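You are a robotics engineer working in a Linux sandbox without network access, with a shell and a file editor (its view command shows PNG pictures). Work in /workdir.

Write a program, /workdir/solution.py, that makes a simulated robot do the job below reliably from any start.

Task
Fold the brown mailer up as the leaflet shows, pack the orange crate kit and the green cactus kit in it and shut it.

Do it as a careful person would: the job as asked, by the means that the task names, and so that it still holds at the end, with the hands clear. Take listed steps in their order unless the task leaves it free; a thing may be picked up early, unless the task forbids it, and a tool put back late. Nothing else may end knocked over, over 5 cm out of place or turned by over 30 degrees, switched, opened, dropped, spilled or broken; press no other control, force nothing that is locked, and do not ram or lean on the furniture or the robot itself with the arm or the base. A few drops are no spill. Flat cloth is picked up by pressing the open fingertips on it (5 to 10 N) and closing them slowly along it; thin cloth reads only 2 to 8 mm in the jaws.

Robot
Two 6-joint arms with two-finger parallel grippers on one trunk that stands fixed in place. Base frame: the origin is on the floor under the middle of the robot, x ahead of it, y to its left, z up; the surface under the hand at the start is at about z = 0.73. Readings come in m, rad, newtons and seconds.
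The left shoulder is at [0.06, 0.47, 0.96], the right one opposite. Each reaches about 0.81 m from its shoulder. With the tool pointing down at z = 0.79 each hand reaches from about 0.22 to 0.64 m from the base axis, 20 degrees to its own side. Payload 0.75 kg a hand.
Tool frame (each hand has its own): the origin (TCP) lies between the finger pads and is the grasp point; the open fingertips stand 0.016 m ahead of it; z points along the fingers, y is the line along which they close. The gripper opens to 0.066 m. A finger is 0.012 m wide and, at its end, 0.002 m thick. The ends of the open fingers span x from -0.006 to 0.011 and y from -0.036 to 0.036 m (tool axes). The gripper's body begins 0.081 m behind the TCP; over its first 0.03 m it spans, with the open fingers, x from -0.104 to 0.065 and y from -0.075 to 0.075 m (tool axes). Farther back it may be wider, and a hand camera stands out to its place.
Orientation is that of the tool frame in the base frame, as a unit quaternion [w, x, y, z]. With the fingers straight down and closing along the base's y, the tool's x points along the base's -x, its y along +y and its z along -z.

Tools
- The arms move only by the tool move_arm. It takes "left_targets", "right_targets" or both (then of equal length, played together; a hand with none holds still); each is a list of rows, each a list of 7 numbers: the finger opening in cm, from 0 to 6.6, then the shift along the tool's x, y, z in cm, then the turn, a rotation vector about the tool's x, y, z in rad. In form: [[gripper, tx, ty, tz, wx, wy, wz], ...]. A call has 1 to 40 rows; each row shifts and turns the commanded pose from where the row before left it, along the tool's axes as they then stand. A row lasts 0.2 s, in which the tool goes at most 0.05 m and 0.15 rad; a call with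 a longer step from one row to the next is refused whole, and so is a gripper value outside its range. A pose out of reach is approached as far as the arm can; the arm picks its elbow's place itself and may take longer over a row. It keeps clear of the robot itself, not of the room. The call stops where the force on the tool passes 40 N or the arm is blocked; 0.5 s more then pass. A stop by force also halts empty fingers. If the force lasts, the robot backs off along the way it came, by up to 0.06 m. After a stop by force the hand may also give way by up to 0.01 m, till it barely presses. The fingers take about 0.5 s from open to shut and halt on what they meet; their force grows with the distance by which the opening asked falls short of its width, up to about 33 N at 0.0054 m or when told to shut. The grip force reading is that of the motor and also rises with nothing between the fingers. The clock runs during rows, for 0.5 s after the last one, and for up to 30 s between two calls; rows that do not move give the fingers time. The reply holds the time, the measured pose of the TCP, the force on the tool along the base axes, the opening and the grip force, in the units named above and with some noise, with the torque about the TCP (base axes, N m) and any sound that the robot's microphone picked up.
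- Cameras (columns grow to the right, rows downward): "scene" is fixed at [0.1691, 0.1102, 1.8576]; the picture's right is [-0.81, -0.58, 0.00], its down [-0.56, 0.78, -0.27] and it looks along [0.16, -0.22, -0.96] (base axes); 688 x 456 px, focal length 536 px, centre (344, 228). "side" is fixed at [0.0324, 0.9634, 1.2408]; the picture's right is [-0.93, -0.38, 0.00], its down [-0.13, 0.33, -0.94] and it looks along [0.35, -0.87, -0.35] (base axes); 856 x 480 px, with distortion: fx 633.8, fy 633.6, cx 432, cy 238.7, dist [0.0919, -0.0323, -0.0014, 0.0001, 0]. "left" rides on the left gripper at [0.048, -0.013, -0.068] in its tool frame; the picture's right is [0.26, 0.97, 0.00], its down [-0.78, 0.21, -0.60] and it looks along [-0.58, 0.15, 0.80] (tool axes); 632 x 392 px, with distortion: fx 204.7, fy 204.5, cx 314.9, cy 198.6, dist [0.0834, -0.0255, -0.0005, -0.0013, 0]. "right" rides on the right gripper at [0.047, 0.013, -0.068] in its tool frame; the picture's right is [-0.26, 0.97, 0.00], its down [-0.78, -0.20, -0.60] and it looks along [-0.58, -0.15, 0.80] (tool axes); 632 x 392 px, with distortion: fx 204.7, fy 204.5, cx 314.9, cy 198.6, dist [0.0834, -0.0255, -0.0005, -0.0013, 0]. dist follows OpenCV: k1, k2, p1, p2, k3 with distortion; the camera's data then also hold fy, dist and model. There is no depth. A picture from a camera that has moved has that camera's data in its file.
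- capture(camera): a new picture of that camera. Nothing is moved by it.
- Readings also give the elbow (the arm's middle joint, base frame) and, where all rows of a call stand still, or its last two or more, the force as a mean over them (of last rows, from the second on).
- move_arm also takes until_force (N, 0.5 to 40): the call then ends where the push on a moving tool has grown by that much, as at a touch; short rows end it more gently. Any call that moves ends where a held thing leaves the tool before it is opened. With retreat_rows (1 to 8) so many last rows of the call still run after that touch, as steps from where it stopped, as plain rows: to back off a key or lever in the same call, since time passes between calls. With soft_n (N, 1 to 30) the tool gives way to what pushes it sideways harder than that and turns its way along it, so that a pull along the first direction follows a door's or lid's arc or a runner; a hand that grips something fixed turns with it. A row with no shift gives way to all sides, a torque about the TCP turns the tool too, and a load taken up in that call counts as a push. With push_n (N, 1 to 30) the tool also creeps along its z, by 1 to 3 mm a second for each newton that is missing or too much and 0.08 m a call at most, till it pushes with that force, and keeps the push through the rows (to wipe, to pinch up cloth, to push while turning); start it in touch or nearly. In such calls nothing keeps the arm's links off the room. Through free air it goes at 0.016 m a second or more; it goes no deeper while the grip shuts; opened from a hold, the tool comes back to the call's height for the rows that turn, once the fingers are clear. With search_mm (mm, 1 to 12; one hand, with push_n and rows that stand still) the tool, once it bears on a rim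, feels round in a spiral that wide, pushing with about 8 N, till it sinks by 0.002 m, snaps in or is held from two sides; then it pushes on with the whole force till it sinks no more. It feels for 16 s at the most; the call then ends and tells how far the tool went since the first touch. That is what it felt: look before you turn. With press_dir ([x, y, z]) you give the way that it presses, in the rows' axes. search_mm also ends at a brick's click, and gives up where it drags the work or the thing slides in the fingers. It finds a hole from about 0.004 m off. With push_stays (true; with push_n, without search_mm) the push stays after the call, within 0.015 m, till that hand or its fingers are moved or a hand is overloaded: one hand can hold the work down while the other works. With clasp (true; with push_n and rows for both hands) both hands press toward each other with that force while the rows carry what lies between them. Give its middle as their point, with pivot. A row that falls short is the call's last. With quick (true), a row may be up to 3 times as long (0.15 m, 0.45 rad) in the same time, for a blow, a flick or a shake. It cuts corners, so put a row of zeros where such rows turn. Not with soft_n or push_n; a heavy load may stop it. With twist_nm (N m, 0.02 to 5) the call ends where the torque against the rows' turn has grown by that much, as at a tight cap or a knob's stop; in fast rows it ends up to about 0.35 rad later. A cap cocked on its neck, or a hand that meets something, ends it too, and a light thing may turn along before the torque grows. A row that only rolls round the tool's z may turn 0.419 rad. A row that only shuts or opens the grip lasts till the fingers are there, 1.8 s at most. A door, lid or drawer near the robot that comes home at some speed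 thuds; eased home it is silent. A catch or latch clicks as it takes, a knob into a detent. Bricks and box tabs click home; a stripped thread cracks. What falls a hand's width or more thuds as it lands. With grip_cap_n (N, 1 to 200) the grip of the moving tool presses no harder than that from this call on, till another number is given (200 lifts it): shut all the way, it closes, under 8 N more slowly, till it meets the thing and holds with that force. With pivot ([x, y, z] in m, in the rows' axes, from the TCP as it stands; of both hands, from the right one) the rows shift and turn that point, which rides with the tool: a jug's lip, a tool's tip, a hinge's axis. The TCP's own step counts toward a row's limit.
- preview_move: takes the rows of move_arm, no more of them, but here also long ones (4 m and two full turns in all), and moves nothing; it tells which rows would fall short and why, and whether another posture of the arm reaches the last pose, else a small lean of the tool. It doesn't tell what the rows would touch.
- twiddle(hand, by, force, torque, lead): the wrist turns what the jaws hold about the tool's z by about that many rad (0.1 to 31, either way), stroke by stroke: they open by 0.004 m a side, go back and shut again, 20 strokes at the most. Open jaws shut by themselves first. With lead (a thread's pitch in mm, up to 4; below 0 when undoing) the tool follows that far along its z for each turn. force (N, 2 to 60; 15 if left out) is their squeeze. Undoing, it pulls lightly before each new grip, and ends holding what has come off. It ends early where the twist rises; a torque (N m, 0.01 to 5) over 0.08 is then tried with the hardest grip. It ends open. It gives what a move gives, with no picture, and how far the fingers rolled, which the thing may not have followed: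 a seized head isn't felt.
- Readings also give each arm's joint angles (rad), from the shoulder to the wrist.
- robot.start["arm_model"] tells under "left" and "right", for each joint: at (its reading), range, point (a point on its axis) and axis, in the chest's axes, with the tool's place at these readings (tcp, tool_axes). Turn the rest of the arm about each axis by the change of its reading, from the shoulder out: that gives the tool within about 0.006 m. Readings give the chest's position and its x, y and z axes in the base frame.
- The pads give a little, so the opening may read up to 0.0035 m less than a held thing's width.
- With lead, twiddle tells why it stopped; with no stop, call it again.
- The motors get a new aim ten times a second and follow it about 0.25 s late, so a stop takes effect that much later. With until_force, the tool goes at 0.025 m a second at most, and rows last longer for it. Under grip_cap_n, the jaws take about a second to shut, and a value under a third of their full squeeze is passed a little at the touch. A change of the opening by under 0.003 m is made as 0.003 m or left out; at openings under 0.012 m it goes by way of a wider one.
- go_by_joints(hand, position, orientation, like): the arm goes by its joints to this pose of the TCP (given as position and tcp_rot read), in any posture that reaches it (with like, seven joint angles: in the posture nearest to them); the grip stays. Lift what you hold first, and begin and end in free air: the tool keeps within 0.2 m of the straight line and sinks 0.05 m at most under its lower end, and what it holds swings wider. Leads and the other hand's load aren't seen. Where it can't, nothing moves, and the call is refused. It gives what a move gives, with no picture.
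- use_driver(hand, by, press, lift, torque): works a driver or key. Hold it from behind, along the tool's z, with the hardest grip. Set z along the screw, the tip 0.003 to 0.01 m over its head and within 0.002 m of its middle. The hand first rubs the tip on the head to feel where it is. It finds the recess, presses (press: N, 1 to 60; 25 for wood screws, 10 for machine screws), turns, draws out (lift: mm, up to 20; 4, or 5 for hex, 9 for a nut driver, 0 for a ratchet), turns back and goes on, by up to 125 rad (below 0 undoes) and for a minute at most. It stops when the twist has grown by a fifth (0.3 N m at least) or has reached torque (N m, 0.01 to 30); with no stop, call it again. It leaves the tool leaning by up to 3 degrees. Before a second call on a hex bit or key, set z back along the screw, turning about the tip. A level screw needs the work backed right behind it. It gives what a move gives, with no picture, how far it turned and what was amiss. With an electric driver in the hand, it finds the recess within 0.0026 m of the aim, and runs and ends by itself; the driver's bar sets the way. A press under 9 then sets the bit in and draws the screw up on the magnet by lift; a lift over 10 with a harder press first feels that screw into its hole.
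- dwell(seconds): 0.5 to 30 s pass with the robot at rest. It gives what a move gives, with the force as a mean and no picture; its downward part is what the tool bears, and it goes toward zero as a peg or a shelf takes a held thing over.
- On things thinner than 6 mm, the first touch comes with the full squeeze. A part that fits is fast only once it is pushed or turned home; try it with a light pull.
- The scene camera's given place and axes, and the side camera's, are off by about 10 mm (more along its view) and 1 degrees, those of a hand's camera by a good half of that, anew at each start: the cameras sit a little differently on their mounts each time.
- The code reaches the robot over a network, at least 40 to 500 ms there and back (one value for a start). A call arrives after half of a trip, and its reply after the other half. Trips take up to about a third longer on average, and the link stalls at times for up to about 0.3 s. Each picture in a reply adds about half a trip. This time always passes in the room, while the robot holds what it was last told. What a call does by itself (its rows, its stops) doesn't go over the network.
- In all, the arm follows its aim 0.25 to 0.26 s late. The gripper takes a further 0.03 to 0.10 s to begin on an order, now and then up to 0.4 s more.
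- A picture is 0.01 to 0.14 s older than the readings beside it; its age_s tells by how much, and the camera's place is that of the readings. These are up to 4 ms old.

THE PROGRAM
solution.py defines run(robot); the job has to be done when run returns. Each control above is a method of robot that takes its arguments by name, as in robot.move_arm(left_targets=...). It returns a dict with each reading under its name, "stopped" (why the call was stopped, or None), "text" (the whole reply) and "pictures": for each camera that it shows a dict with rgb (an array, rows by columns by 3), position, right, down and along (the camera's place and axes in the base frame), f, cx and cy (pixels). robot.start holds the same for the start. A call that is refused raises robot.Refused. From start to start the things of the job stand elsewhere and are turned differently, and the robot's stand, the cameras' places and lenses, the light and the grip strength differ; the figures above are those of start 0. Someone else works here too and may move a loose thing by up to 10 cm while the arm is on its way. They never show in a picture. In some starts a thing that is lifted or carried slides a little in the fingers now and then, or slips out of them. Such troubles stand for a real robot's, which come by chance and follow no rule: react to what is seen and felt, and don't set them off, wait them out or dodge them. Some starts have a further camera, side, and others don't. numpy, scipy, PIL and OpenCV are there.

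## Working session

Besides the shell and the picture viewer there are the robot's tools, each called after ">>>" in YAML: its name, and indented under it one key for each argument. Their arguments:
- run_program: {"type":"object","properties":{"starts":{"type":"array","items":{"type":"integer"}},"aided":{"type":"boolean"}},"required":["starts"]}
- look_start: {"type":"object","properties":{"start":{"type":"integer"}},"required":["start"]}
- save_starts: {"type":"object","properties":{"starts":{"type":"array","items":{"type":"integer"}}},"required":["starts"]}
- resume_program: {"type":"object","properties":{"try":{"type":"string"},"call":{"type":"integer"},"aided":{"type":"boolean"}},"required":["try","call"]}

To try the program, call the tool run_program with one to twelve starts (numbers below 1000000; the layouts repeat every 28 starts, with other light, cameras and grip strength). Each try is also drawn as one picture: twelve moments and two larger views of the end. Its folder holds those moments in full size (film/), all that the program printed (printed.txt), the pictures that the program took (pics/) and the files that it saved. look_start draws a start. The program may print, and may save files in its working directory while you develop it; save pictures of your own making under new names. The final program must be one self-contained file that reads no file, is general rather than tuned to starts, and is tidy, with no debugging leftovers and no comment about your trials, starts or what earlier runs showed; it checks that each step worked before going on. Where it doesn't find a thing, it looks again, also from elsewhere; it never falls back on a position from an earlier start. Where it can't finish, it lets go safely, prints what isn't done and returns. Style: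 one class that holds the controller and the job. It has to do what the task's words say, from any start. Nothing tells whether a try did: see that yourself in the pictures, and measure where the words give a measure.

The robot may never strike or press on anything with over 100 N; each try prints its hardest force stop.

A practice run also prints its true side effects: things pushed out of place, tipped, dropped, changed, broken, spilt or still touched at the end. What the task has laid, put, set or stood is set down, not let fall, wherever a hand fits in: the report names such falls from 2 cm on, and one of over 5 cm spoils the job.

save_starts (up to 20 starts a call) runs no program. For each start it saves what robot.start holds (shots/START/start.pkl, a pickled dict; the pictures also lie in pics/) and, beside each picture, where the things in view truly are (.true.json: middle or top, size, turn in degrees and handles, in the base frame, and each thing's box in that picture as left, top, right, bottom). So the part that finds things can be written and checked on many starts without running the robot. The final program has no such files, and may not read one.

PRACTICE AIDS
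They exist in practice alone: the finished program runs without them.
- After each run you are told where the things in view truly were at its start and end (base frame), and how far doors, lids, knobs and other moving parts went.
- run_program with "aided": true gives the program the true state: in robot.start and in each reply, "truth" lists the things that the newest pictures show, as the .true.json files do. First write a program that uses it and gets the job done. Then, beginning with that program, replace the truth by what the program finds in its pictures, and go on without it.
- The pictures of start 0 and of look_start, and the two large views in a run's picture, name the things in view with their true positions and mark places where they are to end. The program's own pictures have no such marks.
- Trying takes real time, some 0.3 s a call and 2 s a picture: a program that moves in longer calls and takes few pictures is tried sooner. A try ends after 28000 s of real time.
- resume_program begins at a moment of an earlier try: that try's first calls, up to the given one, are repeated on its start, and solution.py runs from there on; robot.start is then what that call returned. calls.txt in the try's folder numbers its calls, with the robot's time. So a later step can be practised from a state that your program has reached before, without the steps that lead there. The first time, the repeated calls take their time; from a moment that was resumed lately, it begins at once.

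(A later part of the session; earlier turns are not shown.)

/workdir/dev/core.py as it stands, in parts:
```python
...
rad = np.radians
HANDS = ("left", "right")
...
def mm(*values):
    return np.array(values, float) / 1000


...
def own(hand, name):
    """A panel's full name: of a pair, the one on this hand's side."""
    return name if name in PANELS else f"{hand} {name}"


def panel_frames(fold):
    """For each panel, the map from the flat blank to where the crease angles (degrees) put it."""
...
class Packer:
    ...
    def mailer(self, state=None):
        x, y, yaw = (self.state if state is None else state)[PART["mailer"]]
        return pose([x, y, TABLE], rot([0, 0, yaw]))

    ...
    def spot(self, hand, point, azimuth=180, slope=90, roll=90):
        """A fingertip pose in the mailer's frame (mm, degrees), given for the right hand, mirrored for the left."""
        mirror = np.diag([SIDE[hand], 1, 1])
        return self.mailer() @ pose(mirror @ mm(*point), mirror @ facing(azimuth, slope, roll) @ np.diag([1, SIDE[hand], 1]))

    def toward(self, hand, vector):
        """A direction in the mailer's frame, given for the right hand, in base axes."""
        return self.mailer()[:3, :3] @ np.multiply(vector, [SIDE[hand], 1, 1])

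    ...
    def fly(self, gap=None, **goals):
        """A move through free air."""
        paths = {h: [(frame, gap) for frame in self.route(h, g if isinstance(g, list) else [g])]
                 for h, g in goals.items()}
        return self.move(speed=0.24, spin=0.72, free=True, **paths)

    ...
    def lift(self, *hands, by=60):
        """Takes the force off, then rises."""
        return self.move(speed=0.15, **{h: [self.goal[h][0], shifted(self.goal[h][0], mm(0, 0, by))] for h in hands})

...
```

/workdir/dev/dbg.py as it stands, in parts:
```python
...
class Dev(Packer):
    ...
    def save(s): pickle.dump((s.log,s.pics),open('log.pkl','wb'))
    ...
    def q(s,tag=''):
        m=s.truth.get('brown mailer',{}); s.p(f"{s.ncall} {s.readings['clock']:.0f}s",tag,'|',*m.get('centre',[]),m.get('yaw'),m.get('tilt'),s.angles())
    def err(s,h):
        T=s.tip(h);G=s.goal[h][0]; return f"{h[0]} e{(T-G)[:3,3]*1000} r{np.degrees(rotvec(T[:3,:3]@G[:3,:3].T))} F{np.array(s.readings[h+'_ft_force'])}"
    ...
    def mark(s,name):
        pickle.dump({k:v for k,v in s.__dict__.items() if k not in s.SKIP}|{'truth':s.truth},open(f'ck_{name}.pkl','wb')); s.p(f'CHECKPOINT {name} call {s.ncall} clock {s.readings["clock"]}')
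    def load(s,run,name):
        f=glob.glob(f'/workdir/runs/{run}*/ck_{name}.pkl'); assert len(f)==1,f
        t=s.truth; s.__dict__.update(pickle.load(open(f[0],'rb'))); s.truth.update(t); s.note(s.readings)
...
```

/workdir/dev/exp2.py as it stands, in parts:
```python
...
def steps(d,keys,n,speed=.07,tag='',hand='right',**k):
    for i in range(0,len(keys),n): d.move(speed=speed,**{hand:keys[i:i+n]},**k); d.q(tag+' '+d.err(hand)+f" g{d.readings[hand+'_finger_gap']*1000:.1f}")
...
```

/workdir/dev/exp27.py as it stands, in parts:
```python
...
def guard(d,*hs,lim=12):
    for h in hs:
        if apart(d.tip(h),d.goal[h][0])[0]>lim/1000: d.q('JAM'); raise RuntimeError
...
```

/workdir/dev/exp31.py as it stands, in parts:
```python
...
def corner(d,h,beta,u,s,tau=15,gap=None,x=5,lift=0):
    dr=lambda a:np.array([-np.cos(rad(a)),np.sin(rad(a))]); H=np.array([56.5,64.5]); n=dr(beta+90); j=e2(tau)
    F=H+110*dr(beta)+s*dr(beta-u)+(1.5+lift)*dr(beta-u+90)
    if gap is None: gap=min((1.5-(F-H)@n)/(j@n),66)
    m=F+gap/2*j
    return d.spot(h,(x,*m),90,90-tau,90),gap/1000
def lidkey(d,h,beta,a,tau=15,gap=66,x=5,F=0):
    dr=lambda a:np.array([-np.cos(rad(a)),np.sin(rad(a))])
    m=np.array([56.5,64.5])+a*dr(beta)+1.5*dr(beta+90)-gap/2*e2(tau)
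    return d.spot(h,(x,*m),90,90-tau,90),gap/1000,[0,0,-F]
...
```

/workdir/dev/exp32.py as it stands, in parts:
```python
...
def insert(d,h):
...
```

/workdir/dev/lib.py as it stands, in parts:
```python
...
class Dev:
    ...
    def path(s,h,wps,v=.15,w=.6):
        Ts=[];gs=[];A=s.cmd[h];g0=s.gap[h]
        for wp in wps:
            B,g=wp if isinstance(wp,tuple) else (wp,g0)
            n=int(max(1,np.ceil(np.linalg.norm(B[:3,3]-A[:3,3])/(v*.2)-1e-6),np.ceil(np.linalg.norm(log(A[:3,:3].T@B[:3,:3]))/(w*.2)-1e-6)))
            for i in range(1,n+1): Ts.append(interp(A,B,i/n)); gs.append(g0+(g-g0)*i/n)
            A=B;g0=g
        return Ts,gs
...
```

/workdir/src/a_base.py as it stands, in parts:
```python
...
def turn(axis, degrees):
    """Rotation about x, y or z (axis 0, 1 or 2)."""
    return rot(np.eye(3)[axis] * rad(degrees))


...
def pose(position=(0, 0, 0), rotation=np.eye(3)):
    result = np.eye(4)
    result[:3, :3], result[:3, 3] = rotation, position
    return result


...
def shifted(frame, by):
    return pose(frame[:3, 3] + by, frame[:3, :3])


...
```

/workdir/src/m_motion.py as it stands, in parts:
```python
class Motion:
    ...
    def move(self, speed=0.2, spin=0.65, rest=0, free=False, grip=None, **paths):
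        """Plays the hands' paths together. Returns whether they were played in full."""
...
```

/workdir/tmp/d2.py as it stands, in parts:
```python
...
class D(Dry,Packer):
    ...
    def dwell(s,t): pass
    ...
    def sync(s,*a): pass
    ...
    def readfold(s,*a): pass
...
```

```bash
cd /workdir; cat > dev/exp33.py <<'E'
from exp32 import *
def vee(d,h,x,gap,clear=1,y=186,heading=208):
    T=nip(d,h,'lid',(x,y),heading); n=(d.mailer()@panel_frames(d.fold)['lid'])[:3,2]
    return shifted(T,n*(gap/2-1.5-clear)/1000),gap/1000
def wingsE(d,heading=245,top=85,pt=(113,186),end=12):
    d.sync(); d.readfold('back','lid','tuck','left wing','right wing')
    at=lambda h,a,back=0:nip(d,h,'wing',pt,heading,{'wing':a},back=back)
    w={h:d.fold.get(own(h,'wing'),0) for h in HANDS}; r=.6*(top-15)
    d.fly(gap=.04,**{h:[at(h,w[h],55),at(h,w[h])] for h in HANDS}); d.move(rest=5,**{h:(at(h,w[h]),0) for h in HANDS}); d.q('pinched '+G(d,'left')+G(d,'right'))
    d.move(speed=.07,**{h:[at(h,a) for a in np.linspace(w[h],top,9)] for h in HANDS}); d.q('in'); guard(d,*HANDS)
    d.move(speed=.07,**{h:[at(h,a) for a in np.linspace(top,r+4,5)] for h in HANDS})
    d.move(rest=3,**{h:(at(h,r+4),.03) for h in HANDS}); d.move(speed=.15,**{h:at(h,r+4,50) for h in HANDS}); d.q('half'); d.mark('half')
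    squeeze(d,end)
def squeeze(d,end=12):
    d.sync(); d.readfold('back','lid','tuck','left wing','right wing')
    d.fly(gap=.04,**{h:[vee(d,h,145,40,14)[0],vee(d,h,125,40,14)[0]] for h in HANDS}); d.q('at')
    for key,w in (((100,40,10),50),((78,45,4),88),((58,41,2),118),((44,32,1),140),((42,22,1),150),((42,end,1),160)):
        d.fold.update({own(h,'wing'):w for h in HANDS})
        d.move(speed=.06,rest=1,**{h:vee(d,h,*key) for h in HANDS}); d.q(G(d,'left')+G(d,'right')+d.err('right'))
    d.mark('tight')
    for key in ((42,22,1),(44,32,1),(58,41,2),(78,48,4),(100,48,6),(140,48,10)):
        d.fold.update({own(h,'wing'):90 for h in HANDS})
        d.move(speed=.04,rest=1,**{h:vee(d,h,*key) for h in HANDS}); d.q('out')
    d.fly(**{h:d.spot(h,(190,-50,180),170,55,45) for h in HANDS}); d.dwell(8); d.q('away'); d.mark('winged')
E
dev/D exp33 "d.begin(.372,-.023,-94); d.fold=dict(X.BOX,lid=-8,tuck=42)" "X.wingsE(d)"
cat > solution.py <<'E'
import sys; sys.path.insert(0,'/workdir/dev')
from dbg import *
import exp33 as X
def run(robot):
    d=Dev(robot)
    try: d.load('068_start49','pretucked'); d.ncall=316; d.heard=''; X.wingsE(d)
    except RuntimeError: pass
    finally: d.save()
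E
ls -d runs/068* runs/070*
```

```text
3 wingsE:10 lr 17 HANDS 13 cmd 13
4 wingsE:11 lr 9 HANDS 13 cmd 13 
runs/068_start49
runs/070_start49
```

>>> resume_program:
  try: "068_start49"
  call: 316
  aided: true

```text
start 49: the program ran to its end; ended at 624 s after 21 calls; force stops 0; side effects: none; picture: runs/073_start49/film.png
truly, at the start (base frame, m): brown mailer middle [0.297, -0.045, 0.731], turned -93.0 degrees; orange crate kit middle [0.491, 0.193, 0.738], turned -96.0 degrees; brown mailer inside top [0.301, -0.046, 0.733], turned -93.0 degrees; green cactus kit middle [0.346, 0.296, 0.739], turned -103.0 degrees; pink-potted cactus middle [0.43, 0.365, 0.753], turned -81.0 degrees; blue-potted cactus middle [0.49, 0.365, 0.745], turned -63.0 degrees; yellow-potted cactus middle [0.49, 0.425, 0.747], turned -72.0 degrees; red-potted cactus middle [0.43, 0.425, 0.745], turned -90.0 degrees; white-potted cactus middle [0.55, 0.365, 0.749], turned -45.0 degrees; black-potted cactus middle [0.55, 0.425, 0.753], turned -54.0 degrees; bare slate base middle [0.487, 0.55, 0.738], turned -90.0 degrees; brown mailer front wall middle [0.209, -0.04, 0.731], turned to 0.0 degrees (shut 90.0, open 0.0); brown mailer right outer wall middle [0.29, -0.165, 0.731], turned to -0.0 degrees (shut 90.0, open 0.0); brown mailer back wall middle [0.385, -0.051, 0.731], turned to -0.0 degrees (shut 90.0, open 0.0); brown mailer right front ear middle [0.204, -0.15, 0.731], turned to -0.0 degrees (shut 90.0, open 0.0); brown mailer right wall top middle [0.288, -0.2, 0.731], turned to 0.0 degrees (shut 90.0, open 0.0)
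truly, at the end (base frame, m): brown mailer middle [0.324, -0.003, 0.731], turned -87.0 degrees; orange crate kit middle [0.316, -0.029, 0.741], turned -178.0 degrees; brown mailer inside top [0.328, -0.003, 0.733], turned -87.0 degrees; green cactus kit middle [0.317, 0.026, 0.742], turned -179.0 degrees; brown mailer left lid wing middle [0.366, 0.093, 0.851], turned to 41.6 degrees (shut 90.0, open 0.0); brown mailer right lid wing middle [0.376, -0.096, 0.851], turned to 37.6 degrees (shut 90.0, open 0.0); brown mailer left wall top middle [0.32, 0.082, 0.795], turned to 80.9 degrees (shut 90.0, open 0.0); brown mailer tuck flap middle [0.374, -0.001, 0.926], turned to 42.9 degrees (shut 90.0, open 0.0); brown mailer right wall top middle [0.328, -0.088, 0.795], turned to 82.5 degrees (shut 90.0, open 0.0); brown mailer left outer wall middle [0.32, 0.085, 0.763], turned to 89.6 degrees (shut 90.0, open 0.0); brown mailer left back ear middle [0.352, 0.083, 0.762], turned to 89.5 degrees (shut 90.0, open 0.0); brown mailer left inner wall middle [0.32, 0.078, 0.765], turned to 98.4 degrees (shut 90.0, open 0.0); brown mailer lid middle [0.386, 0.0, 0.849], turned to -5.6 degrees (shut 90.0, open 0.0); brown mailer right outer wall middle [0.328, -0.091, 0.763], turned to 89.6 degrees (shut 90.0, open 0.0); brown mailer right front ear middle [0.296, -0.09, 0.762], turned to 89.5 degrees (shut 90.0, open 0.0); brown mailer right inner wall middle [0.328, -0.084, 0.764], turned to 96.7 degrees (shut 90.0, open 0.0)
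truly, parts that move: brown mailer front wall turns from 90 (shut) to 0 (open) degrees: 0 at the start, 0 to 0 on the way, 0 at the end; brown mailer right outer wall turns from 90 (shut) to 0 (open) degrees: -0 at the start, -0 to 89.6 on the way, 89.6 at the end; brown mailer back wall turns from 90 (shut) to 0 (open) degrees: -0 at the start, -0 to 90.1 on the way, 90.1 at the end; brown mailer right front ear turns from 90 (shut) to 0 (open) degrees: -0 at the start, -0 to 89.5 on the way, 89.5 at the end; brown mailer right wall top turns from 90 (shut) to 0 (open) degrees: 0 at the start, 0 to 82.5 on the way, 82.5 at the end; brown mailer right lid wing turns from 90 (shut) to 0 (open) degrees: -4.6 at the start, -4.6 to 83.3 on the way, 37.6 at the end; brown mailer left lid wing turns from 90 (shut) to 0 (open) degrees: 0.1 at the start, -0.9 to 84.7 on the way, 41.6 at the end; brown mailer left wall top turns from 90 (shut) to 0 (open) degrees: 80.9 at the start, 80.9 to 80.9 on the way, 80.9 at the end
```

```bash
cd /workdir; dev/K 73
```

```text
318 583s pinched g1.8 f32.9 g1.8 f32.7 | 0.368 -0.022 -94.0 0 llw=-1 lid=-8 rlw=-4 tf=43
319 587s in | 0.367 -0.02 -95.0 0 llw=85 lid=-9 rlw=83 tf=43
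322 592s half | 0.37 -0.021 -95.0 0 llw=42 lid=-9 rlw=38 tf=43
CHECKPOINT half call 322 clock 592.5
323 596s at | 0.37 -0.021 -95.0 0 llw=42 lid=-9 rlw=38 tf=43
324 597s g39.8 f0.1 g39.8 f0.1 r e[2. 1.1 0.8] F[-6.9 -3.5 3.2] | 0.365 -0.019 -94.0 0 llw=49 lid=-6 rlw=45 tf=43
325 599s g45.2 f0.0 g45.6 f0.0 r e[2.5 -0.3 1.] F[-2.5 -2.7 2.] | 0.337 -0.017 -94.0 0 bw=90 llw=42 lid=-5 rlw=38 tf=43
326 600s g40.9 f0.0 g42.7 f0.0 r e[0.4 1.1 0.8] F[-6.8 -4.8 2.6] | 0.328 -0.006 -87.0 0 bw=90 llw=42 lid=-5 rlw=38 tf=43
327 602s g31.9 f0.2 g31.6 f0.1 r e[0.2 0.9 0.6] F[-5.5 -4.9 3.7] | 0.328 -0.004 -87.0 0 bw=90 llw=42 lid=-6 rlw=38 tf=43
328 603s g21.8 f0.0 g21.7 f0.0 r e[-0.5 2. 1.2] F[-7.2 -2.6 2.4] | 0.328 -0.004 -87.0 0 bw=90 llw=42 lid=-6 rlw=38 tf=43
329 604s g11.9 f0.1 g11.8 f0.1 r e[-1.1 2.4 1.7] F[-8. -3. 2.5] | 0.328 -0.004 -87.0 0 bw=90 llw=42 lid=-6 rlw=38 tf=43
CHECKPOINT tight call 329 clock 604.1
330 605s out | 0.328 -0.004 -87.0 0 bw=90 llw=42 lid=-6 rlw=38 tf=43
331 606s out | 0.328 -0.004 -87.0 0 bw=90 llw=42 lid=-6 rlw=38 tf=43
332 608s out | 0.325 -0.004 -88.0 0 bw=90 llw=42 lid=-6 rlw=38 tf=43
333 609s out | 0.324 -0.003 -87.0 0 bw=90 llw=42 lid=-6 rlw=38 tf=43
334 611s out | 0.324 -0.003 -87.0 0 bw=90 llw=42 lid=-6 rlw=38 tf=43
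335 613s out | 0.324 -0.003 -87.0 0 bw=90 llw=42 lid=-6 rlw=38 tf=43
337 624s away | 0.324 -0.003 -87.0 0 llw=42 lid=-6 rlw=38 tf=43
CHECKPOINT winged call 337 clock 624.2
```

```bash
cd /workdir; cat >> dev/exp33.py <<'E'
def squeeze1(d,h,end=12):
    o=HANDS[h=='left']; d.sync(); d.readfold('back','lid','tuck','left wing','right wing')
    d.fly(**{h:d.spot(h,(190,30,170),180,45,45)})
    R=rim(d,o); d.sync(); d.readfold('lid')
    d.fly(gap=.04,**{h:[vee(d,h,145,40,14)[0],vee(d,h,125,40,14)[0]]}); d.q('at')
    for key,w in (((100,40,8),50),((78,45,4),88),((58,41,2),118),((44,32,1),140),((42,22,1),150),((42,end,1),160)):
        d.fold.update({own(h,'wing'):w})
        d.move(speed=.06,rest=1,**{h:vee(d,h,*key)}); d.q(G(d,h)+d.err(h))
    d.mark('tight')
    d.fold.update({own(h,'wing'):90})
    d.move(speed=.04,rest=1,**{h:[vee(d,h,*key) for key in ((42,22,1),(44,32,1),(58,41,2),(78,48,4),(100,48,6),(140,48,10))]}); d.q('out')
    d.move(speed=.1,**{o:[R,shifted(R,d.toward(o,mm(40,0,45)))]})
    d.fly(**{h:d.spot(h,(190,-10,170),180,50,90)}); d.dwell(5); d.q('away'); d.mark(h+'winged')
E
dev/D exp33 "d.begin(.372,-.023,-94); d.fold=dict(X.BOX,lid=-8,tuck=42)" "X.squeeze1(d,'left')" "X.squeeze1(d,'right')"
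sed -i "s/d.load(.*X.wingsE(d)/d.load('073_start49','half'); d.ncall=322; d.heard=''; X.squeeze1(d,'left'); X.squeeze1(d,'right')/" solution.py
```

```text
(no output)
```

>>> resume_program:
  try: "073_start49"
  call: 322
  aided: true

```text
start 49: the program ran to its end; ended at 665 s after 28 calls; force stops 0; side effects: none; picture: runs/074_start49/film.png
truly, at the start (base frame, m): brown mailer middle [0.297, -0.045, 0.731], turned -93.0 degrees; orange crate kit middle [0.491, 0.193, 0.738], turned -96.0 degrees; brown mailer inside top [0.301, -0.046, 0.733], turned -93.0 degrees; green cactus kit middle [0.346, 0.296, 0.739], turned -103.0 degrees; pink-potted cactus middle [0.43, 0.365, 0.753], turned -81.0 degrees; blue-potted cactus middle [0.49, 0.365, 0.745], turned -63.0 degrees; yellow-potted cactus middle [0.49, 0.425, 0.747], turned -72.0 degrees; red-potted cactus middle [0.43, 0.425, 0.745], turned -90.0 degrees; white-potted cactus middle [0.55, 0.365, 0.749], turned -45.0 degrees; black-potted cactus middle [0.55, 0.425, 0.753], turned -54.0 degrees; bare slate base middle [0.487, 0.55, 0.738], turned -90.0 degrees; brown mailer front wall middle [0.209, -0.04, 0.731], turned to 0.0 degrees (shut 90.0, open 0.0); brown mailer right outer wall middle [0.29, -0.165, 0.731], turned to -0.0 degrees (shut 90.0, open 0.0); brown mailer back wall middle [0.385, -0.051, 0.731], turned to -0.0 degrees (shut 90.0, open 0.0); brown mailer right front ear middle [0.204, -0.15, 0.731], turned to -0.0 degrees (shut 90.0, open 0.0); brown mailer right wall top middle [0.288, -0.2, 0.731], turned to 0.0 degrees (shut 90.0, open 0.0)
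truly, at the end (base frame, m): brown mailer middle [0.374, -0.022, 0.731], turned -93.0 degrees; orange crate kit middle [0.363, -0.049, 0.741], turned 177.0 degrees; brown mailer inside top [0.378, -0.022, 0.733], turned -93.0 degrees; green cactus kit middle [0.369, 0.006, 0.742], turned 175.0 degrees; brown mailer left wall top middle [0.379, 0.064, 0.795], turned to 81.0 degrees (shut 90.0, open 0.0); brown mailer left lid wing middle [0.421, 0.054, 0.853], turned to 87.0 degrees (shut 90.0, open 0.0); brown mailer left outer wall middle [0.379, 0.067, 0.763], turned to 89.6 degrees (shut 90.0, open 0.0); brown mailer left inner wall middle [0.378, 0.06, 0.765], turned to 98.3 degrees (shut 90.0, open 0.0); brown mailer left front ear middle [0.347, 0.065, 0.762], turned to 89.5 degrees (shut 90.0, open 0.0); brown mailer left back ear middle [0.41, 0.062, 0.762], turned to 89.5 degrees (shut 90.0, open 0.0); brown mailer right lid wing middle [0.413, -0.102, 0.853], turned to 87.1 degrees (shut 90.0, open 0.0); brown mailer lid middle [0.44, -0.025, 0.849], turned to -8.9 degrees (shut 90.0, open 0.0); brown mailer right wall top middle [0.37, -0.107, 0.794], turned to 91.5 degrees (shut 90.0, open 0.0); brown mailer tuck flap middle [0.433, -0.025, 0.926], turned to 42.6 degrees (shut 90.0, open 0.0); brown mailer front wall middle [0.317, -0.019, 0.763], turned to 89.5 degrees (shut 90.0, open 0.0); brown mailer back wall middle [0.431, -0.025, 0.763], turned to 89.6 degrees (shut 90.0, open 0.0)
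truly, parts that move: brown mailer front wall turns from 90 (shut) to 0 (open) degrees: 0 at the start, 0 to 89.5 on the way, 89.5 at the end; brown mailer right outer wall turns from 90 (shut) to 0 (open) degrees: -0 at the start, -0 to 90.4 on the way, 89.6 at the end; brown mailer back wall turns from 90 (shut) to 0 (open) degrees: -0 at the start, -0 to 89.6 on the way, 89.6 at the end; brown mailer right front ear turns from 90 (shut) to 0 (open) degrees: -0 at the start, -0 to 90.1 on the way, 89.5 at the end; brown mailer right wall top turns from 90 (shut) to 0 (open) degrees: 0 at the start, 0 to 91.6 on the way, 91.5 at the end; brown mailer right lid wing turns from 90 (shut) to 0 (open) degrees: -4.6 at the start, -4.6 to 168 on the way, 87.1 at the end; brown mailer left lid wing turns from 90 (shut) to 0 (open) degrees: 0.1 at the start, -0.9 to 166.6 on the way, 87 at the end; brown mailer left wall top turns from 90 (shut) to 0 (open) degrees: 80.9 at the start, 80.9 to 81 on the way, 81 at the end
```

```bash
cd /workdir; dev/K 74
```

```text
325 601s held r e[1. 3.1 1.6] F[-5.2 -7. 19.5] | 0.372 -0.021 -93.0 0 bw=90 fw=89 llw=42 lid=-9 rlw=33 tf=43
326 603s at | 0.372 -0.021 -93.0 0 bw=90 fw=89 llw=42 lid=-9 rlw=33
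327 605s g39.8 f0.0 l e[7.1 3.2 -1.8] F[-7.2 4.4 2.6] | 0.372 -0.021 -93.0 0 bw=90 fw=89 llw=55 lid=-8 rlw=32 tf=43
328 607s g45.6 f0.0 l e[8.6 4.5 -2.3] F[-5.6 6.8 2.7] | 0.372 -0.021 -93.0 0 fw=89 llw=89 lid=-7 rlw=30 tf=43
329 608s g41.4 f0.2 l e[5.3 1.4 -2.] F[-8.1 6.5 3.2] | 0.372 -0.021 -93.0 0 fw=89 llw=119 lid=-9 rlw=30 tf=43
330 609s g31.8 f0.3 l e[6.8 3. -0.8] F[-8.2 8. 3.7] | 0.372 -0.021 -93.0 0 fw=89 llw=139 lid=-9 rlw=30 tf=43
331 611s g21.8 f0.5 l e[7. 1.3 -0.8] F[-9.3 6.8 3.4] | 0.373 -0.02 -93.0 0 bw=90 fw=89 llw=153 lid=-10 rlw=30 tf=43
332 612s g12.2 f1.3 l e[6.3 -0.4 -1.] F[-8.4 4.9 3.] | 0.373 -0.02 -93.0 0 bw=90 fw=89 llw=167 lid=-9 rlw=29 tf=43
CHECKPOINT tight call 332 clock 612.1
333 616s out | 0.373 -0.02 -93.0 0 bw=90 fw=89 llw=87 lid=-8 rlw=29
336 628s away | 0.373 -0.02 -93.0 0 bw=90 fw=89 llw=87 lid=-8 rlw=29 tf=43
CHECKPOINT leftwinged call 336 clock 627.7
339 638s held l e[4.2 -1.6 0.1] F[-3.7 6.8 21.3] | 0.374 -0.021 -93.0 0 bw=90 fw=89 llw=87 lid=-8 rlw=29 tf=43
340 640s at | 0.374 -0.021 -93.0 0 bw=90 fw=89 llw=87 lid=-8 rlw=32
341 642s g39.8 f0.1 r e[1.3 -1.1 0.3] F[-5.8 -4.2 2.7] | 0.374 -0.021 -93.0 0 bw=90 fw=89 llw=87 lid=-6 rlw=52 tf=43
342 644s g45.6 f0.1 r e[1.5 -1.7 -0.9] F[-5. -5.7 1.5] | 0.374 -0.021 -93.0 0 fw=90 llw=87 lid=-6 rlw=90 tf=43
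343 645s g39.9 f0.1 r e[0.2 -0. 0.3] F[-2.3 -3.7 2.2] | 0.374 -0.021 -93.0 0 fw=90 llw=87 lid=-10 rlw=120 tf=43
344 647s g32.2 f0.0 r e[1.4 -1.5 0.2] F[-7. -7. 2.6] | 0.374 -0.021 -93.0 0 bw=90 fw=90 llw=87 lid=-10 rlw=141 tf=43
345 648s g22.3 f0.3 r e[-0.3 -0. 0.5] F[-7.2 -5.8 3.4] | 0.374 -0.021 -93.0 0 bw=90 fw=90 llw=87 lid=-10 rlw=152 tf=43
346 649s g10.6 f0.9 r e[-0.7 0.6 1.1] F[-7.8 -5.2 4.] | 0.374 -0.021 -93.0 0 bw=90 fw=90 llw=87 lid=-8 rlw=168 tf=43
CHECKPOINT tight call 346 clock 648.9
347 653s out | 0.374 -0.022 -93.0 0 bw=90 fw=90 llw=87 lid=-9 rlw=87
350 665s away | 0.374 -0.022 -93.0 0 bw=90 fw=90 llw=87 lid=-9 rlw=87 tf=43
CHECKPOINT rightwinged call 350 clock 664.6
```

```bash
cd /workdir; cat > dev/exp34.py <<'E'
from exp33 import *
def vee2(d,h,x,n,gap,y=180,heading=208):
    T=nip(d,h,'lid',(x,y),heading); N=(d.mailer()@panel_frames(d.fold)['lid'])[:3,2]
    return shifted(T,N*(n-gap/2)/1000),gap/1000
def rim(d,o,F=16):
    R=d.spot(o,(84,-16,67),176,50,180)
    d.fly(gap=.045,**{o:[d.spot(o,(170,-40,140),180,55,120),shifted(R,d.toward(o,mm(25,0,35)))]})
    d.move(speed=.06,**{o:[shifted(R,d.toward(o,mm(2,0,8))),R,(R,.045,[0,0,-F])]}); d.q('held '+d.err(o)); return R
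def off(d,o):
    R=d.goal[o][0]; d.move(speed=.1,**{o:[R,shifted(R,d.toward(o,mm(40,-5,45)))]}); d.fly(**{o:d.spot(o,(190,-30,170),180,50,90)})
def wing(d,h):
    d.sync(); d.readfold('back','lid','tuck','left wing','right wing')
    d.fly(gap=.03,**{h:[d.spot(h,(200,30,170),180,45,45),vee2(d,h,160,-25,30,174)[0],vee2(d,h,122,-22,30,174)[0]]}); d.q('at')
    for key,w in (((122,4,30,174),10),((114,22,34,176),40),((99,35,42,180),60),((78,40,45,184),88),((58,38,41,186),118),((44,29,32,186),140),((42,18,21,186),150),((42,5,7,186),160)):
        d.fold.update({own(h,'wing'):w})
        d.move(speed=.06,rest=1,**{h:vee2(d,h,*key)}); d.q(G(d,h)+d.err(h))
    d.fold.update({own(h,'wing'):90})
    d.move(speed=.04,rest=1,**{h:[vee2(d,h,*key,186) for key in ((42,18,21),(44,29,32),(58,38,41),(78,42,48),(100,42,50),(140,40,50))]}); d.q('out'); d.mark(h+'winged')
def tuckv(d,h):
    d.sync(); d.readfold('back','lid','tuck'); b=180-d.fold['back']-d.fold['lid']; u0=d.fold['tuck']
    def at(down,n,gap):
        T=nip(d,h,'lid',(10,229.5-down),270); N=(d.mailer()@panel_frames(d.fold)['lid'])[:3,2]
        return shifted(T,N*(n-gap/2)/1000),gap/1000
    d.fly(gap=.045,**{h:[d.spot(h,(150,30,250),180,70,45),at(-65,30,45)[0]]})
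    for key,u in (((-35,30,42),43),((-18,36,42),65),((0,40,45),88),((18,38,41),118),((32,29,32),140),((34,18,21),150),((34,6,8),160)):
        d.fold.update(tuck=u); d.move(speed=.06,rest=1,**{h:at(*key)}); d.q(G(d,h)+d.err(h))
    d.fold.update(tuck=90)
    d.move(speed=.04,rest=1,**{h:[at(*key) for key in ((34,18,21),(32,29,32),(18,38,41),(0,44,48),(-10,56,62),(-10,64,66))]}); d.q('out'); d.mark('tuckv')
def cage(d,h):
    o=HANDS[h=='left']; d.sync(); d.readfold('back','lid','tuck'); b0=180-d.fold['back']-d.fold['lid']; k=lambda *a,**kw:corner(d,h,*a,**kw)
    dr=lambda a:np.array([-np.cos(rad(a)),np.sin(rad(a))])
    for b,a,t in ((b0+3,94,-6),(85,94,-3),(70,92,0),(58,86,3)):
        d.fold.update(lid=90-b); steps(d,[lidkey(d,h,b,a,t)],1,hand=h,speed=.06)
    for key in ((50,105,39,7),(42,115,38,11),(35,118,36,15),(28,116,33,15),(22,112,29,15)):
        d.fold.update(lid=90-key[0],tuck=key[1]); steps(d,[k(*key)],1,hand=h,speed=.05); guard(d,h,lim=18)
    d.mark('in'); d.pic(h); d.fold.update(lid=90,tuck=90)
    steps(d,[lidkey(d,h,22,62),lidkey(d,h,12,66,10),lidkey(d,h,4,68,5),lidkey(d,h,0,68,3,F=4),lidkey(d,h,0,68,3,F=10)],1,hand=h,speed=.05,rest=1)
    d.lift(h,by=60); d.q('up'); off(d,o); d.q('shut'); d.dwell(10); d.q('later'); d.pic(h); d.pic('scene'); d.mark('shut')
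def shove(d,h):
    T=d.spot(h,(28,-25,20),180,80,90); d.fly(gap=0,**{h:[d.spot(h,(60,-25,140),180,80,90),shifted(T,mm(0,0,20))]})
    E=shifted(T,d.toward(h,mm(0,20,0))); d.move(speed=.05,**{h:[T,(T,0,[0,0,-5]),(E,0,[0,0,-5]),E,shifted(E,mm(0,0,110))]})
def all(d):
    d.sync(); rim(d,'right'); wing(d,'left'); off(d,'right'); rim(d,'left'); shove(d,'right'); wing(d,'right'); tuckv(d,'right'); cage(d,'right')
E
dev/D exp34 "d.begin(.372,-.023,-94); d.fold=dict(X.BOX,lid=-8,tuck=42)" "X.all(d)"
sed -i "s/exp33/exp34/; s/d.load(.*/d.load('068_start49','pretucked'); d.ncall=316; d.heard=''; X.all(d)/" solution.py
```

```text
17 shove:40>fly:608 r 9 r.d405/tuck=-1 r.d405/lid=-1 r.d405/rw=1
18 all:43>shove:41 r 19 r.d405/lid=-1 r.d405/tuck=-1 r.d405/rw=-0
29 tuckv:24>fly:608 r 17 right REACH q3=0.20 JUMP 0.49 
30 all:43>tuckv:26 r 3 right REACH q3=0.20
31 all:43>tuckv:26 r 2 right REACH q3=0.20
32 all:43>tuckv:26 r 2 right REACH q3=0.20
33 all:43>tuckv:26 r 2 right REACH q3=0.20 right Q2LIM 1.14
34 all:43>tuckv:26 r 2 right REACH q3=0.20 right Q2LIM 1.16
35 all:43>tuckv:26 r 1 right REACH q3=0.20 right Q2LIM 1.17
36 all:43>tuckv:26 r 1 right REACH q3=0.20 right Q2LIM 1.17
37 all:43>tuckv:28 r 10 right REACH q3=0.20 right Q2LIM 1.17
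38 cage:33>steps:8 r 25 right REACH q3=0.20
```

```bash
cd /workdir; cat >> dev/exp34.py <<'E'
dr=lambda a:np.array([-np.cos(rad(a)),np.sin(rad(a))])
def astride(d,h,m,tau,pitch=20,x=20): return d.spot(h,(x,*m),90,90-tau,-90)@pose(rotation=turn(1,-pitch))
def corner(d,h,beta,u,s,tau=15,gap=None,lift=0):
    H=np.array([56.5,64.5]); n=dr(beta+90); j=e2(tau)
    F=H+110*dr(beta)+s*dr(beta-u)+(1.5+lift)*dr(beta-u+90)
    if gap is None: gap=min((1.5-(F-H)@n)/(j@n),66)
    return astride(d,h,F+gap/2*j,tau),gap/1000
def lidkey(d,h,beta,a,tau=15,gap=66,F=0):
    return astride(d,h,np.array([56.5,64.5])+a*dr(beta)+1.5*dr(beta+90)-gap/2*e2(tau),tau),gap/1000,[0,0,-F]
def tuckv(d,h):
    d.sync(); d.readfold('back','lid','tuck'); b=180-d.fold['back']-d.fold['lid']; u0=d.fold['tuck']
    def at(down,n,gap):
        T=nip(d,h,'lid',(30,229.5-down),235); N=(d.mailer()@panel_frames(d.fold)['lid'])[:3,2]
        return shifted(T,N*(n-gap/2)/1000),gap/1000
    d.fly(gap=.042,**{h:[d.spot(h,(160,30,240),180,50,0),at(-58,30,45)[0]]})
    for key,u in (((-35,30,42),43),((-18,36,42),65),((0,40,45),88),((18,38,41),118),((32,29,32),140),((34,18,21),150),((34,6,8),160)):
        d.fold.update(tuck=u); d.move(speed=.06,rest=1,**{h:at(*key)}); d.q(G(d,h)+d.err(h))
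    d.fold.update(tuck=90)
    d.move(speed=.04,rest=1,**{h:[at(*key) for key in ((34,18,21),(32,29,32),(18,38,41),(0,44,48),(-10,56,62),(-10,63,66))]}); d.q('out'); d.mark('tuckv')
def shove(d,h):
    T=d.spot(h,(28,-28,20),180,70,180); d.fly(gap=0,**{h:[d.spot(h,(120,-35,140),180,70,150),shifted(T,mm(0,0,60)),shifted(T,mm(0,0,20))]})
    E=shifted(T,d.toward(h,mm(0,20,0))); d.move(speed=.05,**{h:[T,(T,0,[0,0,-5]),(E,0,[0,0,-5]),E,shifted(E,d.toward(h,mm(30,-20,100)))]}); d.fly(**{h:d.spot(h,(170,-30,160),180,60,120)})
E
dev/D exp34 "d.begin(.372,-.023,-94); d.fold=dict(X.BOX,lid=-8,tuck=42)" "X.all(d)"; cat tmp/d2.py; sed -n 1,137p dev/geo.py | grep -n "def \|class "
```

```text
17 shove:64>fly:608 r 15 r.rail/tuck=6
18 all:43>shove:65 r 19 r.rail/lid=-1 r.rail/rw=-0 r.rail/tuck=3
import sys,os; sys.path.insert(0,'/workdir/dev')
from geo import *
import importlib
X=importlib.import_module(os.environ.get('X','exp4'))
class D(Dry,Packer):
    def q(s,*a): pass
    def pic(s,*a): pass
    def err(s,h): return ''
    def dwell(s,t): pass
    def p(s,*a): pass
    def mark(s,*a): pass
    def sync(s,*a): pass
    def grip(s,h,g,cap=200): s.goal[h]=(s.goal[h][0],g,s.goal[h][2]); return g
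    def readfold(s,*a): pass
X.relook=lambda *a:None
d=D(R0(21)); d.verbose=bool(os.environ.get('V')); d.begin(.38,-.045,-90)
UP={'back':75,'lid':-12,'front':75,'right wing':65}|{f'{h} {e} ear':87 for h in HANDS for e in('front','back')}
d.fly(gap=OPEN,**{h:d.spot(h,(150,0,170),180,85,90) for h in HANDS})
for f in sys.argv[1:]:
    print('==',f); exec(f if '(' in f or '=' in f else f'X.{f}(d)'); print(d.rows*.2,'s')
if os.environ.get('SHOW'): d.show(*map(int,os.environ['SHOW'].split(',')))
7:def boxpts(x,y,z,step=8):
11:def parts(hand,gap):
25:def panel_pts(name,step=.003):
31:def clear(hand,T,gap,M,fold,lim=8,skip=()):
45:def hands_apart(A,B):
48:def draw(items,M,fold,views=((-90,35),(0,10),(-90,90)),size=520,scale=1000,centre=(0,.02,.08)):
59:class R0:
60:    class Refused(Exception): pass
61:    def __init__(s,n): s.start=pickle.load(open(f'/workdir/shots/{n%28}/start.pkl','rb'))
62:class Dry:
65:    def begin(s,x,y,yaw): s.state[-3:]=x,y,rad(yaw); s.rows=0; s.n=0; s.cmd={}; s.snaps=[]
66:    def p(s,*a): print(*a)
67:    def move(s,speed=.2,spin=.65,rest=0,free=False,**paths):
94:    def tip(s,hand,joints=None,state=None): return s.shoulder[hand]@forward(s.joints[hand] if joints is None else joints)[0]
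95:    def show(s,*ns,**k): cv2.imwrite('/workdir/tmp/a.png',np.vstack([draw(*s.snaps[n-1],**k) for n in ns]))
96:def cloud(hand,T,gap,every=3): return np.vstack([apply(T,p[::every]) for p in parts(hand,gap).values()])
97:def card(M,fold,raised=True):
100:def kin_margin(d,h,T):
103:def search_holder(d,h,others,folds,ranges,n=1500,gap=0,top=5,z=3):
108:    def score(v):
123:def best_orientation(d,h,point,fold,ranges,other=None,touch=(),n=500,gap=0,near=None):
126:    def tree(names): return cKDTree(np.vstack([apply(M@F[k],PP[k]) for k in names if not np.allclose(F[k],np.eye(4))]+[np.full((1,3),9.)]))
129:    def score(v):
```

```bash
cd /workdir; sed -i 's/T=d.spot(h,(28,-28,20),180,70,180)/T=d.spot(h,(28,-30,20),160,66,160)/' dev/exp34.py; dev/D exp34 "d.begin(.372,-.023,-94); d.fold=dict(X.BOX,lid=-8,tuck=42)" "X.all(d)"
```

```text
(no output)
```

>>> resume_program:
  try: "068_start49"
  call: 316
  aided: true

```text
start 49: the program ran to its end; ended at 666 s after 43 calls; force stops 0; side effects: mailer lid is still touched; mailer flap is still touched; mailer left side is still touched; mailer left roll is still touched; picture: runs/075_start49/film.png
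truly, at the start (base frame, m): brown mailer middle [0.297, -0.045, 0.731], turned -93.0 degrees; orange crate kit middle [0.491, 0.193, 0.738], turned -96.0 degrees; brown mailer inside top [0.301, -0.046, 0.733], turned -93.0 degrees; green cactus kit middle [0.346, 0.296, 0.739], turned -103.0 degrees; pink-potted cactus middle [0.43, 0.365, 0.753], turned -81.0 degrees; blue-potted cactus middle [0.49, 0.365, 0.745], turned -63.0 degrees; yellow-potted cactus middle [0.49, 0.425, 0.747], turned -72.0 degrees; red-potted cactus middle [0.43, 0.425, 0.745], turned -90.0 degrees; white-potted cactus middle [0.55, 0.365, 0.749], turned -45.0 degrees; black-potted cactus middle [0.55, 0.425, 0.753], turned -54.0 degrees; bare slate base middle [0.487, 0.55, 0.738], turned -90.0 degrees; brown mailer front wall middle [0.209, -0.04, 0.731], turned to 0.0 degrees (shut 90.0, open 0.0); brown mailer right outer wall middle [0.29, -0.165, 0.731], turned to -0.0 degrees (shut 90.0, open 0.0); brown mailer back wall middle [0.385, -0.051, 0.731], turned to -0.0 degrees (shut 90.0, open 0.0); brown mailer right front ear middle [0.204, -0.15, 0.731], turned to -0.0 degrees (shut 90.0, open 0.0); brown mailer right wall top middle [0.288, -0.2, 0.731], turned to 0.0 degrees (shut 90.0, open 0.0)
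truly, at the end (base frame, m): brown mailer middle [0.335, -0.026, 0.732], turned -104.0 degrees; orange crate kit middle [0.332, -0.05, 0.742], turned 167.0 degrees; brown mailer inside top [0.339, -0.027, 0.733], turned -104.0 degrees; green cactus kit middle [0.339, 0.001, 0.742], turned 165.0 degrees; brown mailer left wall top middle [0.355, 0.056, 0.795], turned to 81.1 degrees (shut 90.0, open 0.0); brown mailer tuck flap middle [0.359, -0.032, 0.891], turned to 114.7 degrees (shut 90.0, open 0.0); brown mailer lid middle [0.386, -0.038, 0.85], turned to 1.3 degrees (shut 90.0, open 0.0); brown mailer left outer wall middle [0.355, 0.06, 0.763], turned to 90.1 degrees (shut 90.0, open 0.0); brown mailer left inner wall middle [0.354, 0.053, 0.765], turned to 98.2 degrees (shut 90.0, open 0.0); brown mailer left back ear middle [0.385, 0.049, 0.761], turned to 89.6 degrees (shut 90.0, open 0.0); brown mailer right lid wing middle [0.345, -0.107, 0.849], turned to 92.3 degrees (shut 90.0, open 0.0); brown mailer left lid wing middle [0.41, 0.059, 0.85], turned to -1.7 degrees (shut 90.0, open 0.0); brown mailer right wall top middle [0.315, -0.109, 0.795], turned to 93.7 degrees (shut 90.0, open 0.0); brown mailer back wall middle [0.389, -0.039, 0.763], turned to 91.2 degrees (shut 90.0, open 0.0); brown mailer front wall middle [0.28, -0.013, 0.763], turned to 89.6 degrees (shut 90.0, open 0.0); brown mailer right inner wall middle [0.315, -0.106, 0.763], turned to 86.1 degrees (shut 90.0, open 0.0)
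truly, parts that move: brown mailer front wall turns from 90 (shut) to 0 (open) degrees: 0 at the start, 0 to 89.6 on the way, 89.6 at the end; brown mailer right outer wall turns from 90 (shut) to 0 (open) degrees: -0 at the start, -0 to 90.4 on the way, 89.6 at the end; brown mailer back wall turns from 90 (shut) to 0 (open) degrees: -0 at the start, -0 to 91.2 on the way, 91.2 at the end; brown mailer right front ear turns from 90 (shut) to 0 (open) degrees: -0 at the start, -0 to 90.1 on the way, 89.5 at the end; brown mailer right wall top turns from 90 (shut) to 0 (open) degrees: 0 at the start, 0 to 94 on the way, 93.7 at the end; brown mailer right lid wing turns from 90 (shut) to 0 (open) degrees: -4.6 at the start, -4.6 to 172 on the way, 92.3 at the end; brown mailer left lid wing turns from 90 (shut) to 0 (open) degrees: 0.1 at the start, -12.4 to 19.8 on the way, -1.7 at the end; brown mailer left wall top turns from 90 (shut) to 0 (open) degrees: 80.9 at the start, 80.9 to 81.1 on the way, 81.1 at the end
```

```bash
cd /workdir; dev/K 75 | sed -E 's/ (bw|fw)=(89|90|91)//g; s/F\[[^]]*\]//'
```

```text
318 585s held r e[1.1 1.8 1.5]  | 0.368 -0.021 -95.0 0 lid=-8 rlw=-5 tf=43
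319 588s at | 0.369 -0.021 -95.0 0 lid=-8 rlw=-5
320 589s g28.8 f0.0 l e[7.8 3.2 -4.2]  | 0.369 -0.021 -95.0 0 llw=6 lid=-4 rlw=-5
321 590s g34.2 f0.0 l e[13.3 8.9 -6.2]  | 0.369 -0.021 -95.0 0 llw=17 lid=-2 rlw=-5
322 592s g41.4 f0.1 l e[13.7 9.2 -4.]  | 0.367 -0.02 -93.0 0 llw=20 lid=5 rlw=-5
323 593s g44.2 f0.0 l e[15.1 7.1 0.]  | 0.365 -0.018 -92.0 0 llw=14 lid=11 rlw=-5 tf=43
324 594s g41.0 f0.1 l e[15.7 8.3 -1.]  | 0.365 -0.018 -92.0 0 llw=14 lid=12 rlw=-4 tf=42
325 596s g31.8 f0.0 l e[14.3 6.5 -0.7]  | 0.364 -0.018 -91.0 0 llw=11 lid=11 rlw=-4 tf=42
326 597s g20.7 f0.1 l e[13.1 3.3 -1.]  | 0.364 -0.017 -91.0 0 llw=9 lid=6 rlw=-4 tf=42
327 598s g7.4 f0.0 l e[9.4 0.4 -2.4]  | 0.364 -0.017 -91.0 0 llw=7 lid=2 rlw=-4 tf=42
328 602s out | 0.352 -0.011 -83.0 0 llw=7 lid=2 rlw=-4 tf=42
CHECKPOINT leftwinged call 328 clock 602.0
332 615s held l e[27. 0.5 17.6]  | 0.358 -0.024 0.746 -93.0 14 llw=8 lid=16 rlw=-4 tf=42
336 631s at | 0.354 -0.023 -94.0 0 llw=3 rlw=-4
337 632s g30.1 f0.2 r e[1.9 -0.2 -2.2]  | 0.354 -0.023 -94.0 0 llw=2 rlw=8
338 634s g33.0 f0.0 r e[2.9 -0.9 -2.6]  | 0.353 -0.023 -94.0 0 llw=1 lid=1 rlw=27
339 635s g41.6 f0.1 r e[3.7 -3.2 -3.1]  | 0.352 -0.023 -95.0 1 lid=2 rlw=49
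340 636s g44.7 f0.0 r e[2.6 -3.3 -1.8]  | 0.352 -0.024 0.733 -95.0 1 llw=-1 lid=2 rlw=86 tf=39
341 638s g40.7 f0.3 r e[-1.8 -0.3 -1.3]  | 0.352 -0.024 0.733 -95.0 1 llw=3 rlw=120 tf=39
342 639s g31.6 f0.2 r e[1. -1.9 -1.1]  | 0.352 -0.024 0.733 -95.0 1 llw=4 lid=-1 rlw=144 tf=39
343 640s g20.9 f0.1 r e[-1.3 0. -0.3]  | 0.352 -0.024 0.733 -95.0 1 llw=4 lid=-1 rlw=157 tf=39
344 642s g6.7 f22.4 r e[-2.5 1.2 0.3]  | 0.353 -0.023 -94.0 1 llw=4 lid=-1 rlw=172 tf=39
345 646s out | 0.353 -0.023 -94.0 0 llw=3 rlw=92
CHECKPOINT rightwinged call 345 clock 646.0
347 650s g42.4 f0.1 r e[1.5 -0.4 1.2]  | 0.353 -0.023 -94.0 0 llw=2 rlw=92 tf=40
348 651s g42.3 f0.1 r e[4.1 -1.8 3.5]  | 0.353 -0.023 -94.0 0 llw=-4 lid=4 rlw=92 tf=50
349 652s g45.4 f0.4 r e[5.1 -1.3 7.]  | 0.353 -0.023 -94.0 0 llw=-10 lid=7 rlw=92 tf=70
350 654s g42.6 f0.5 r e[4. 1.1 7.]  | 0.353 -0.023 -94.0 0 llw=-3 lid=3 rlw=92 tf=116
351 655s g31.9 f0.6 r e[-0.7 3.4 5.4]  | 0.353 -0.023 -94.0 0 llw=-2 lid=2 rlw=92 tf=142
352 656s g21.1 f1.0 r e[-4.1 3.7 4.6]  | 0.353 -0.023 -94.0 0 llw=-2 rlw=92 tf=151
353 657s g7.0 f4.1 r e[-3.6 3.6 3.7]  | 0.353 -0.023 -94.0 0 llw=-2 rlw=92 tf=172
354 660s out | 0.353 -0.024 -94.0 0 llw=-2 lid=2 rlw=92 tf=89
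CHECKPOINT tuckv call 354 clock 660.0
355 661s r e[-1. 0.3 -0.9]  g65.9 | 0.353 -0.024 -94.0 0 llw=-2 lid=2 rlw=92 tf=89
356 662s r e[3.4 0.6 -4.]  g65.9 | 0.353 -0.024 -94.0 0 llw=-4 lid=3 rlw=92 tf=89
357 664s r e[8.8 -2.6 -0.1]  g65.9 | 0.347 -0.025 -97.0 0 llw=-12 lid=8 rlw=92 tf=89
358 665s r e[8.5 -1.3 2.4]  g65.9 | 0.338 -0.026 -102.0 0 llw=-12 lid=12 rlw=92 tf=89
359 666s r e[20.4 -5.7 10.2]  g52.9 | 0.335 -0.026 -104.0 0 llw=-2 lid=1 rlw=92 tf=114
359 666s JAM | 0.335 -0.026 -104.0 0 llw=-2 lid=1 rlw=92 tf=114
```

```bash
cd /workdir; cat >> dev/exp34.py <<'E'
def rest(d):
    d.sync(); rim(d,'left'); shove(d,'right'); tuckv(d,'right'); cage(d,'right')
E
sed -i "s/d.load(.*/d.load('074_start49','rightwinged'); d.ncall=350; d.heard=''; X.rest(d)/" solution.py
```

```text
(no output)
```

>>> resume_program:
  try: "074_start49"
  call: 350
  aided: true

```text
start 49: the program ran to its end; ended at 735 s after 35 calls; force stops 0; side effects: mailer lid is still touched; picture: runs/076_start49/film.png
truly, at the start (base frame, m): brown mailer middle [0.297, -0.045, 0.731], turned -93.0 degrees; orange crate kit middle [0.491, 0.193, 0.738], turned -96.0 degrees; brown mailer inside top [0.301, -0.046, 0.733], turned -93.0 degrees; green cactus kit middle [0.346, 0.296, 0.739], turned -103.0 degrees; pink-potted cactus middle [0.43, 0.365, 0.753], turned -81.0 degrees; blue-potted cactus middle [0.49, 0.365, 0.745], turned -63.0 degrees; yellow-potted cactus middle [0.49, 0.425, 0.747], turned -72.0 degrees; red-potted cactus middle [0.43, 0.425, 0.745], turned -90.0 degrees; white-potted cactus middle [0.55, 0.365, 0.749], turned -45.0 degrees; black-potted cactus middle [0.55, 0.425, 0.753], turned -54.0 degrees; bare slate base middle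 [0.487, 0.55, 0.738], turned -90.0 degrees; brown mailer front wall middle [0.209, -0.04, 0.731], turned to 0.0 degrees (shut 90.0, open 0.0); brown mailer right outer wall middle [0.29, -0.165, 0.731], turned to -0.0 degrees (shut 90.0, open 0.0); brown mailer back wall middle [0.385, -0.051, 0.731], turned to -0.0 degrees (shut 90.0, open 0.0); brown mailer right front ear middle [0.204, -0.15, 0.731], turned to -0.0 degrees (shut 90.0, open 0.0); brown mailer right wall top middle [0.288, -0.2, 0.731], turned to 0.0 degrees (shut 90.0, open 0.0)
truly, at the end (base frame, m): brown mailer middle [0.363, -0.029, 0.731], turned -100.0 degrees; orange crate kit middle [0.347, -0.054, 0.741], turned 169.0 degrees; brown mailer inside top [0.367, -0.029, 0.733], turned -100.0 degrees; green cactus kit middle [0.361, -0.001, 0.742], turned 168.0 degrees; brown mailer tuck flap middle [0.329, -0.023, 0.862], turned to 91.8 degrees (shut 90.0, open 0.0); brown mailer lid middle [0.384, -0.032, 0.837], turned to 37.4 degrees (shut 90.0, open 0.0); brown mailer right lid wing middle [0.352, -0.106, 0.823], turned to 87.3 degrees (shut 90.0, open 0.0); brown mailer right wall top middle [0.348, -0.112, 0.794], turned to 91.2 degrees (shut 90.0, open 0.0); brown mailer left lid wing middle [0.379, 0.048, 0.823], turned to 87.4 degrees (shut 90.0, open 0.0); brown mailer front wall middle [0.307, -0.019, 0.763], turned to 89.4 degrees (shut 90.0, open 0.0); brown mailer right inner wall middle [0.349, -0.109, 0.763], turned to 88.3 degrees (shut 90.0, open 0.0); brown mailer right front ear middle [0.317, -0.107, 0.762], turned to 89.5 degrees (shut 90.0, open 0.0); brown mailer right outer wall middle [0.348, -0.116, 0.763], turned to 89.6 degrees (shut 90.0, open 0.0); brown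 mailer left wall top middle [0.378, 0.055, 0.795], turned to 81.4 degrees (shut 90.0, open 0.0); brown mailer back wall middle [0.418, -0.038, 0.763], turned to 91.2 degrees (shut 90.0, open 0.0); brown mailer right back ear middle [0.379, -0.118, 0.761], turned to 89.5 degrees (shut 90.0, open 0.0)
truly, parts that move: brown mailer front wall turns from 90 (shut) to 0 (open) degrees: 0 at the start, 0 to 89.5 on the way, 89.4 at the end; brown mailer right outer wall turns from 90 (shut) to 0 (open) degrees: -0 at the start, -0 to 90.4 on the way, 89.6 at the end; brown mailer back wall turns from 90 (shut) to 0 (open) degrees: -0 at the start, -0 to 91.2 on the way, 91.2 at the end; brown mailer right front ear turns from 90 (shut) to 0 (open) degrees: -0 at the start, -0 to 90.1 on the way, 89.5 at the end; brown mailer right wall top turns from 90 (shut) to 0 (open) degrees: 0 at the start, 0 to 91.6 on the way, 91.2 at the end; brown mailer left lid wing turns from 90 (shut) to 0 (open) degrees: 41.8 at the start, 41.7 to 166.6 on the way, 87.4 at the end; brown mailer right lid wing turns from 90 (shut) to 0 (open) degrees: 37.7 at the start, 29.1 to 168 on the way, 87.3 at the end; brown mailer tuck flap turns from 90 (shut) to 0 (open) degrees: 43.3 at the start, 42.4 to 172 on the way, 91.8 at the end
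```

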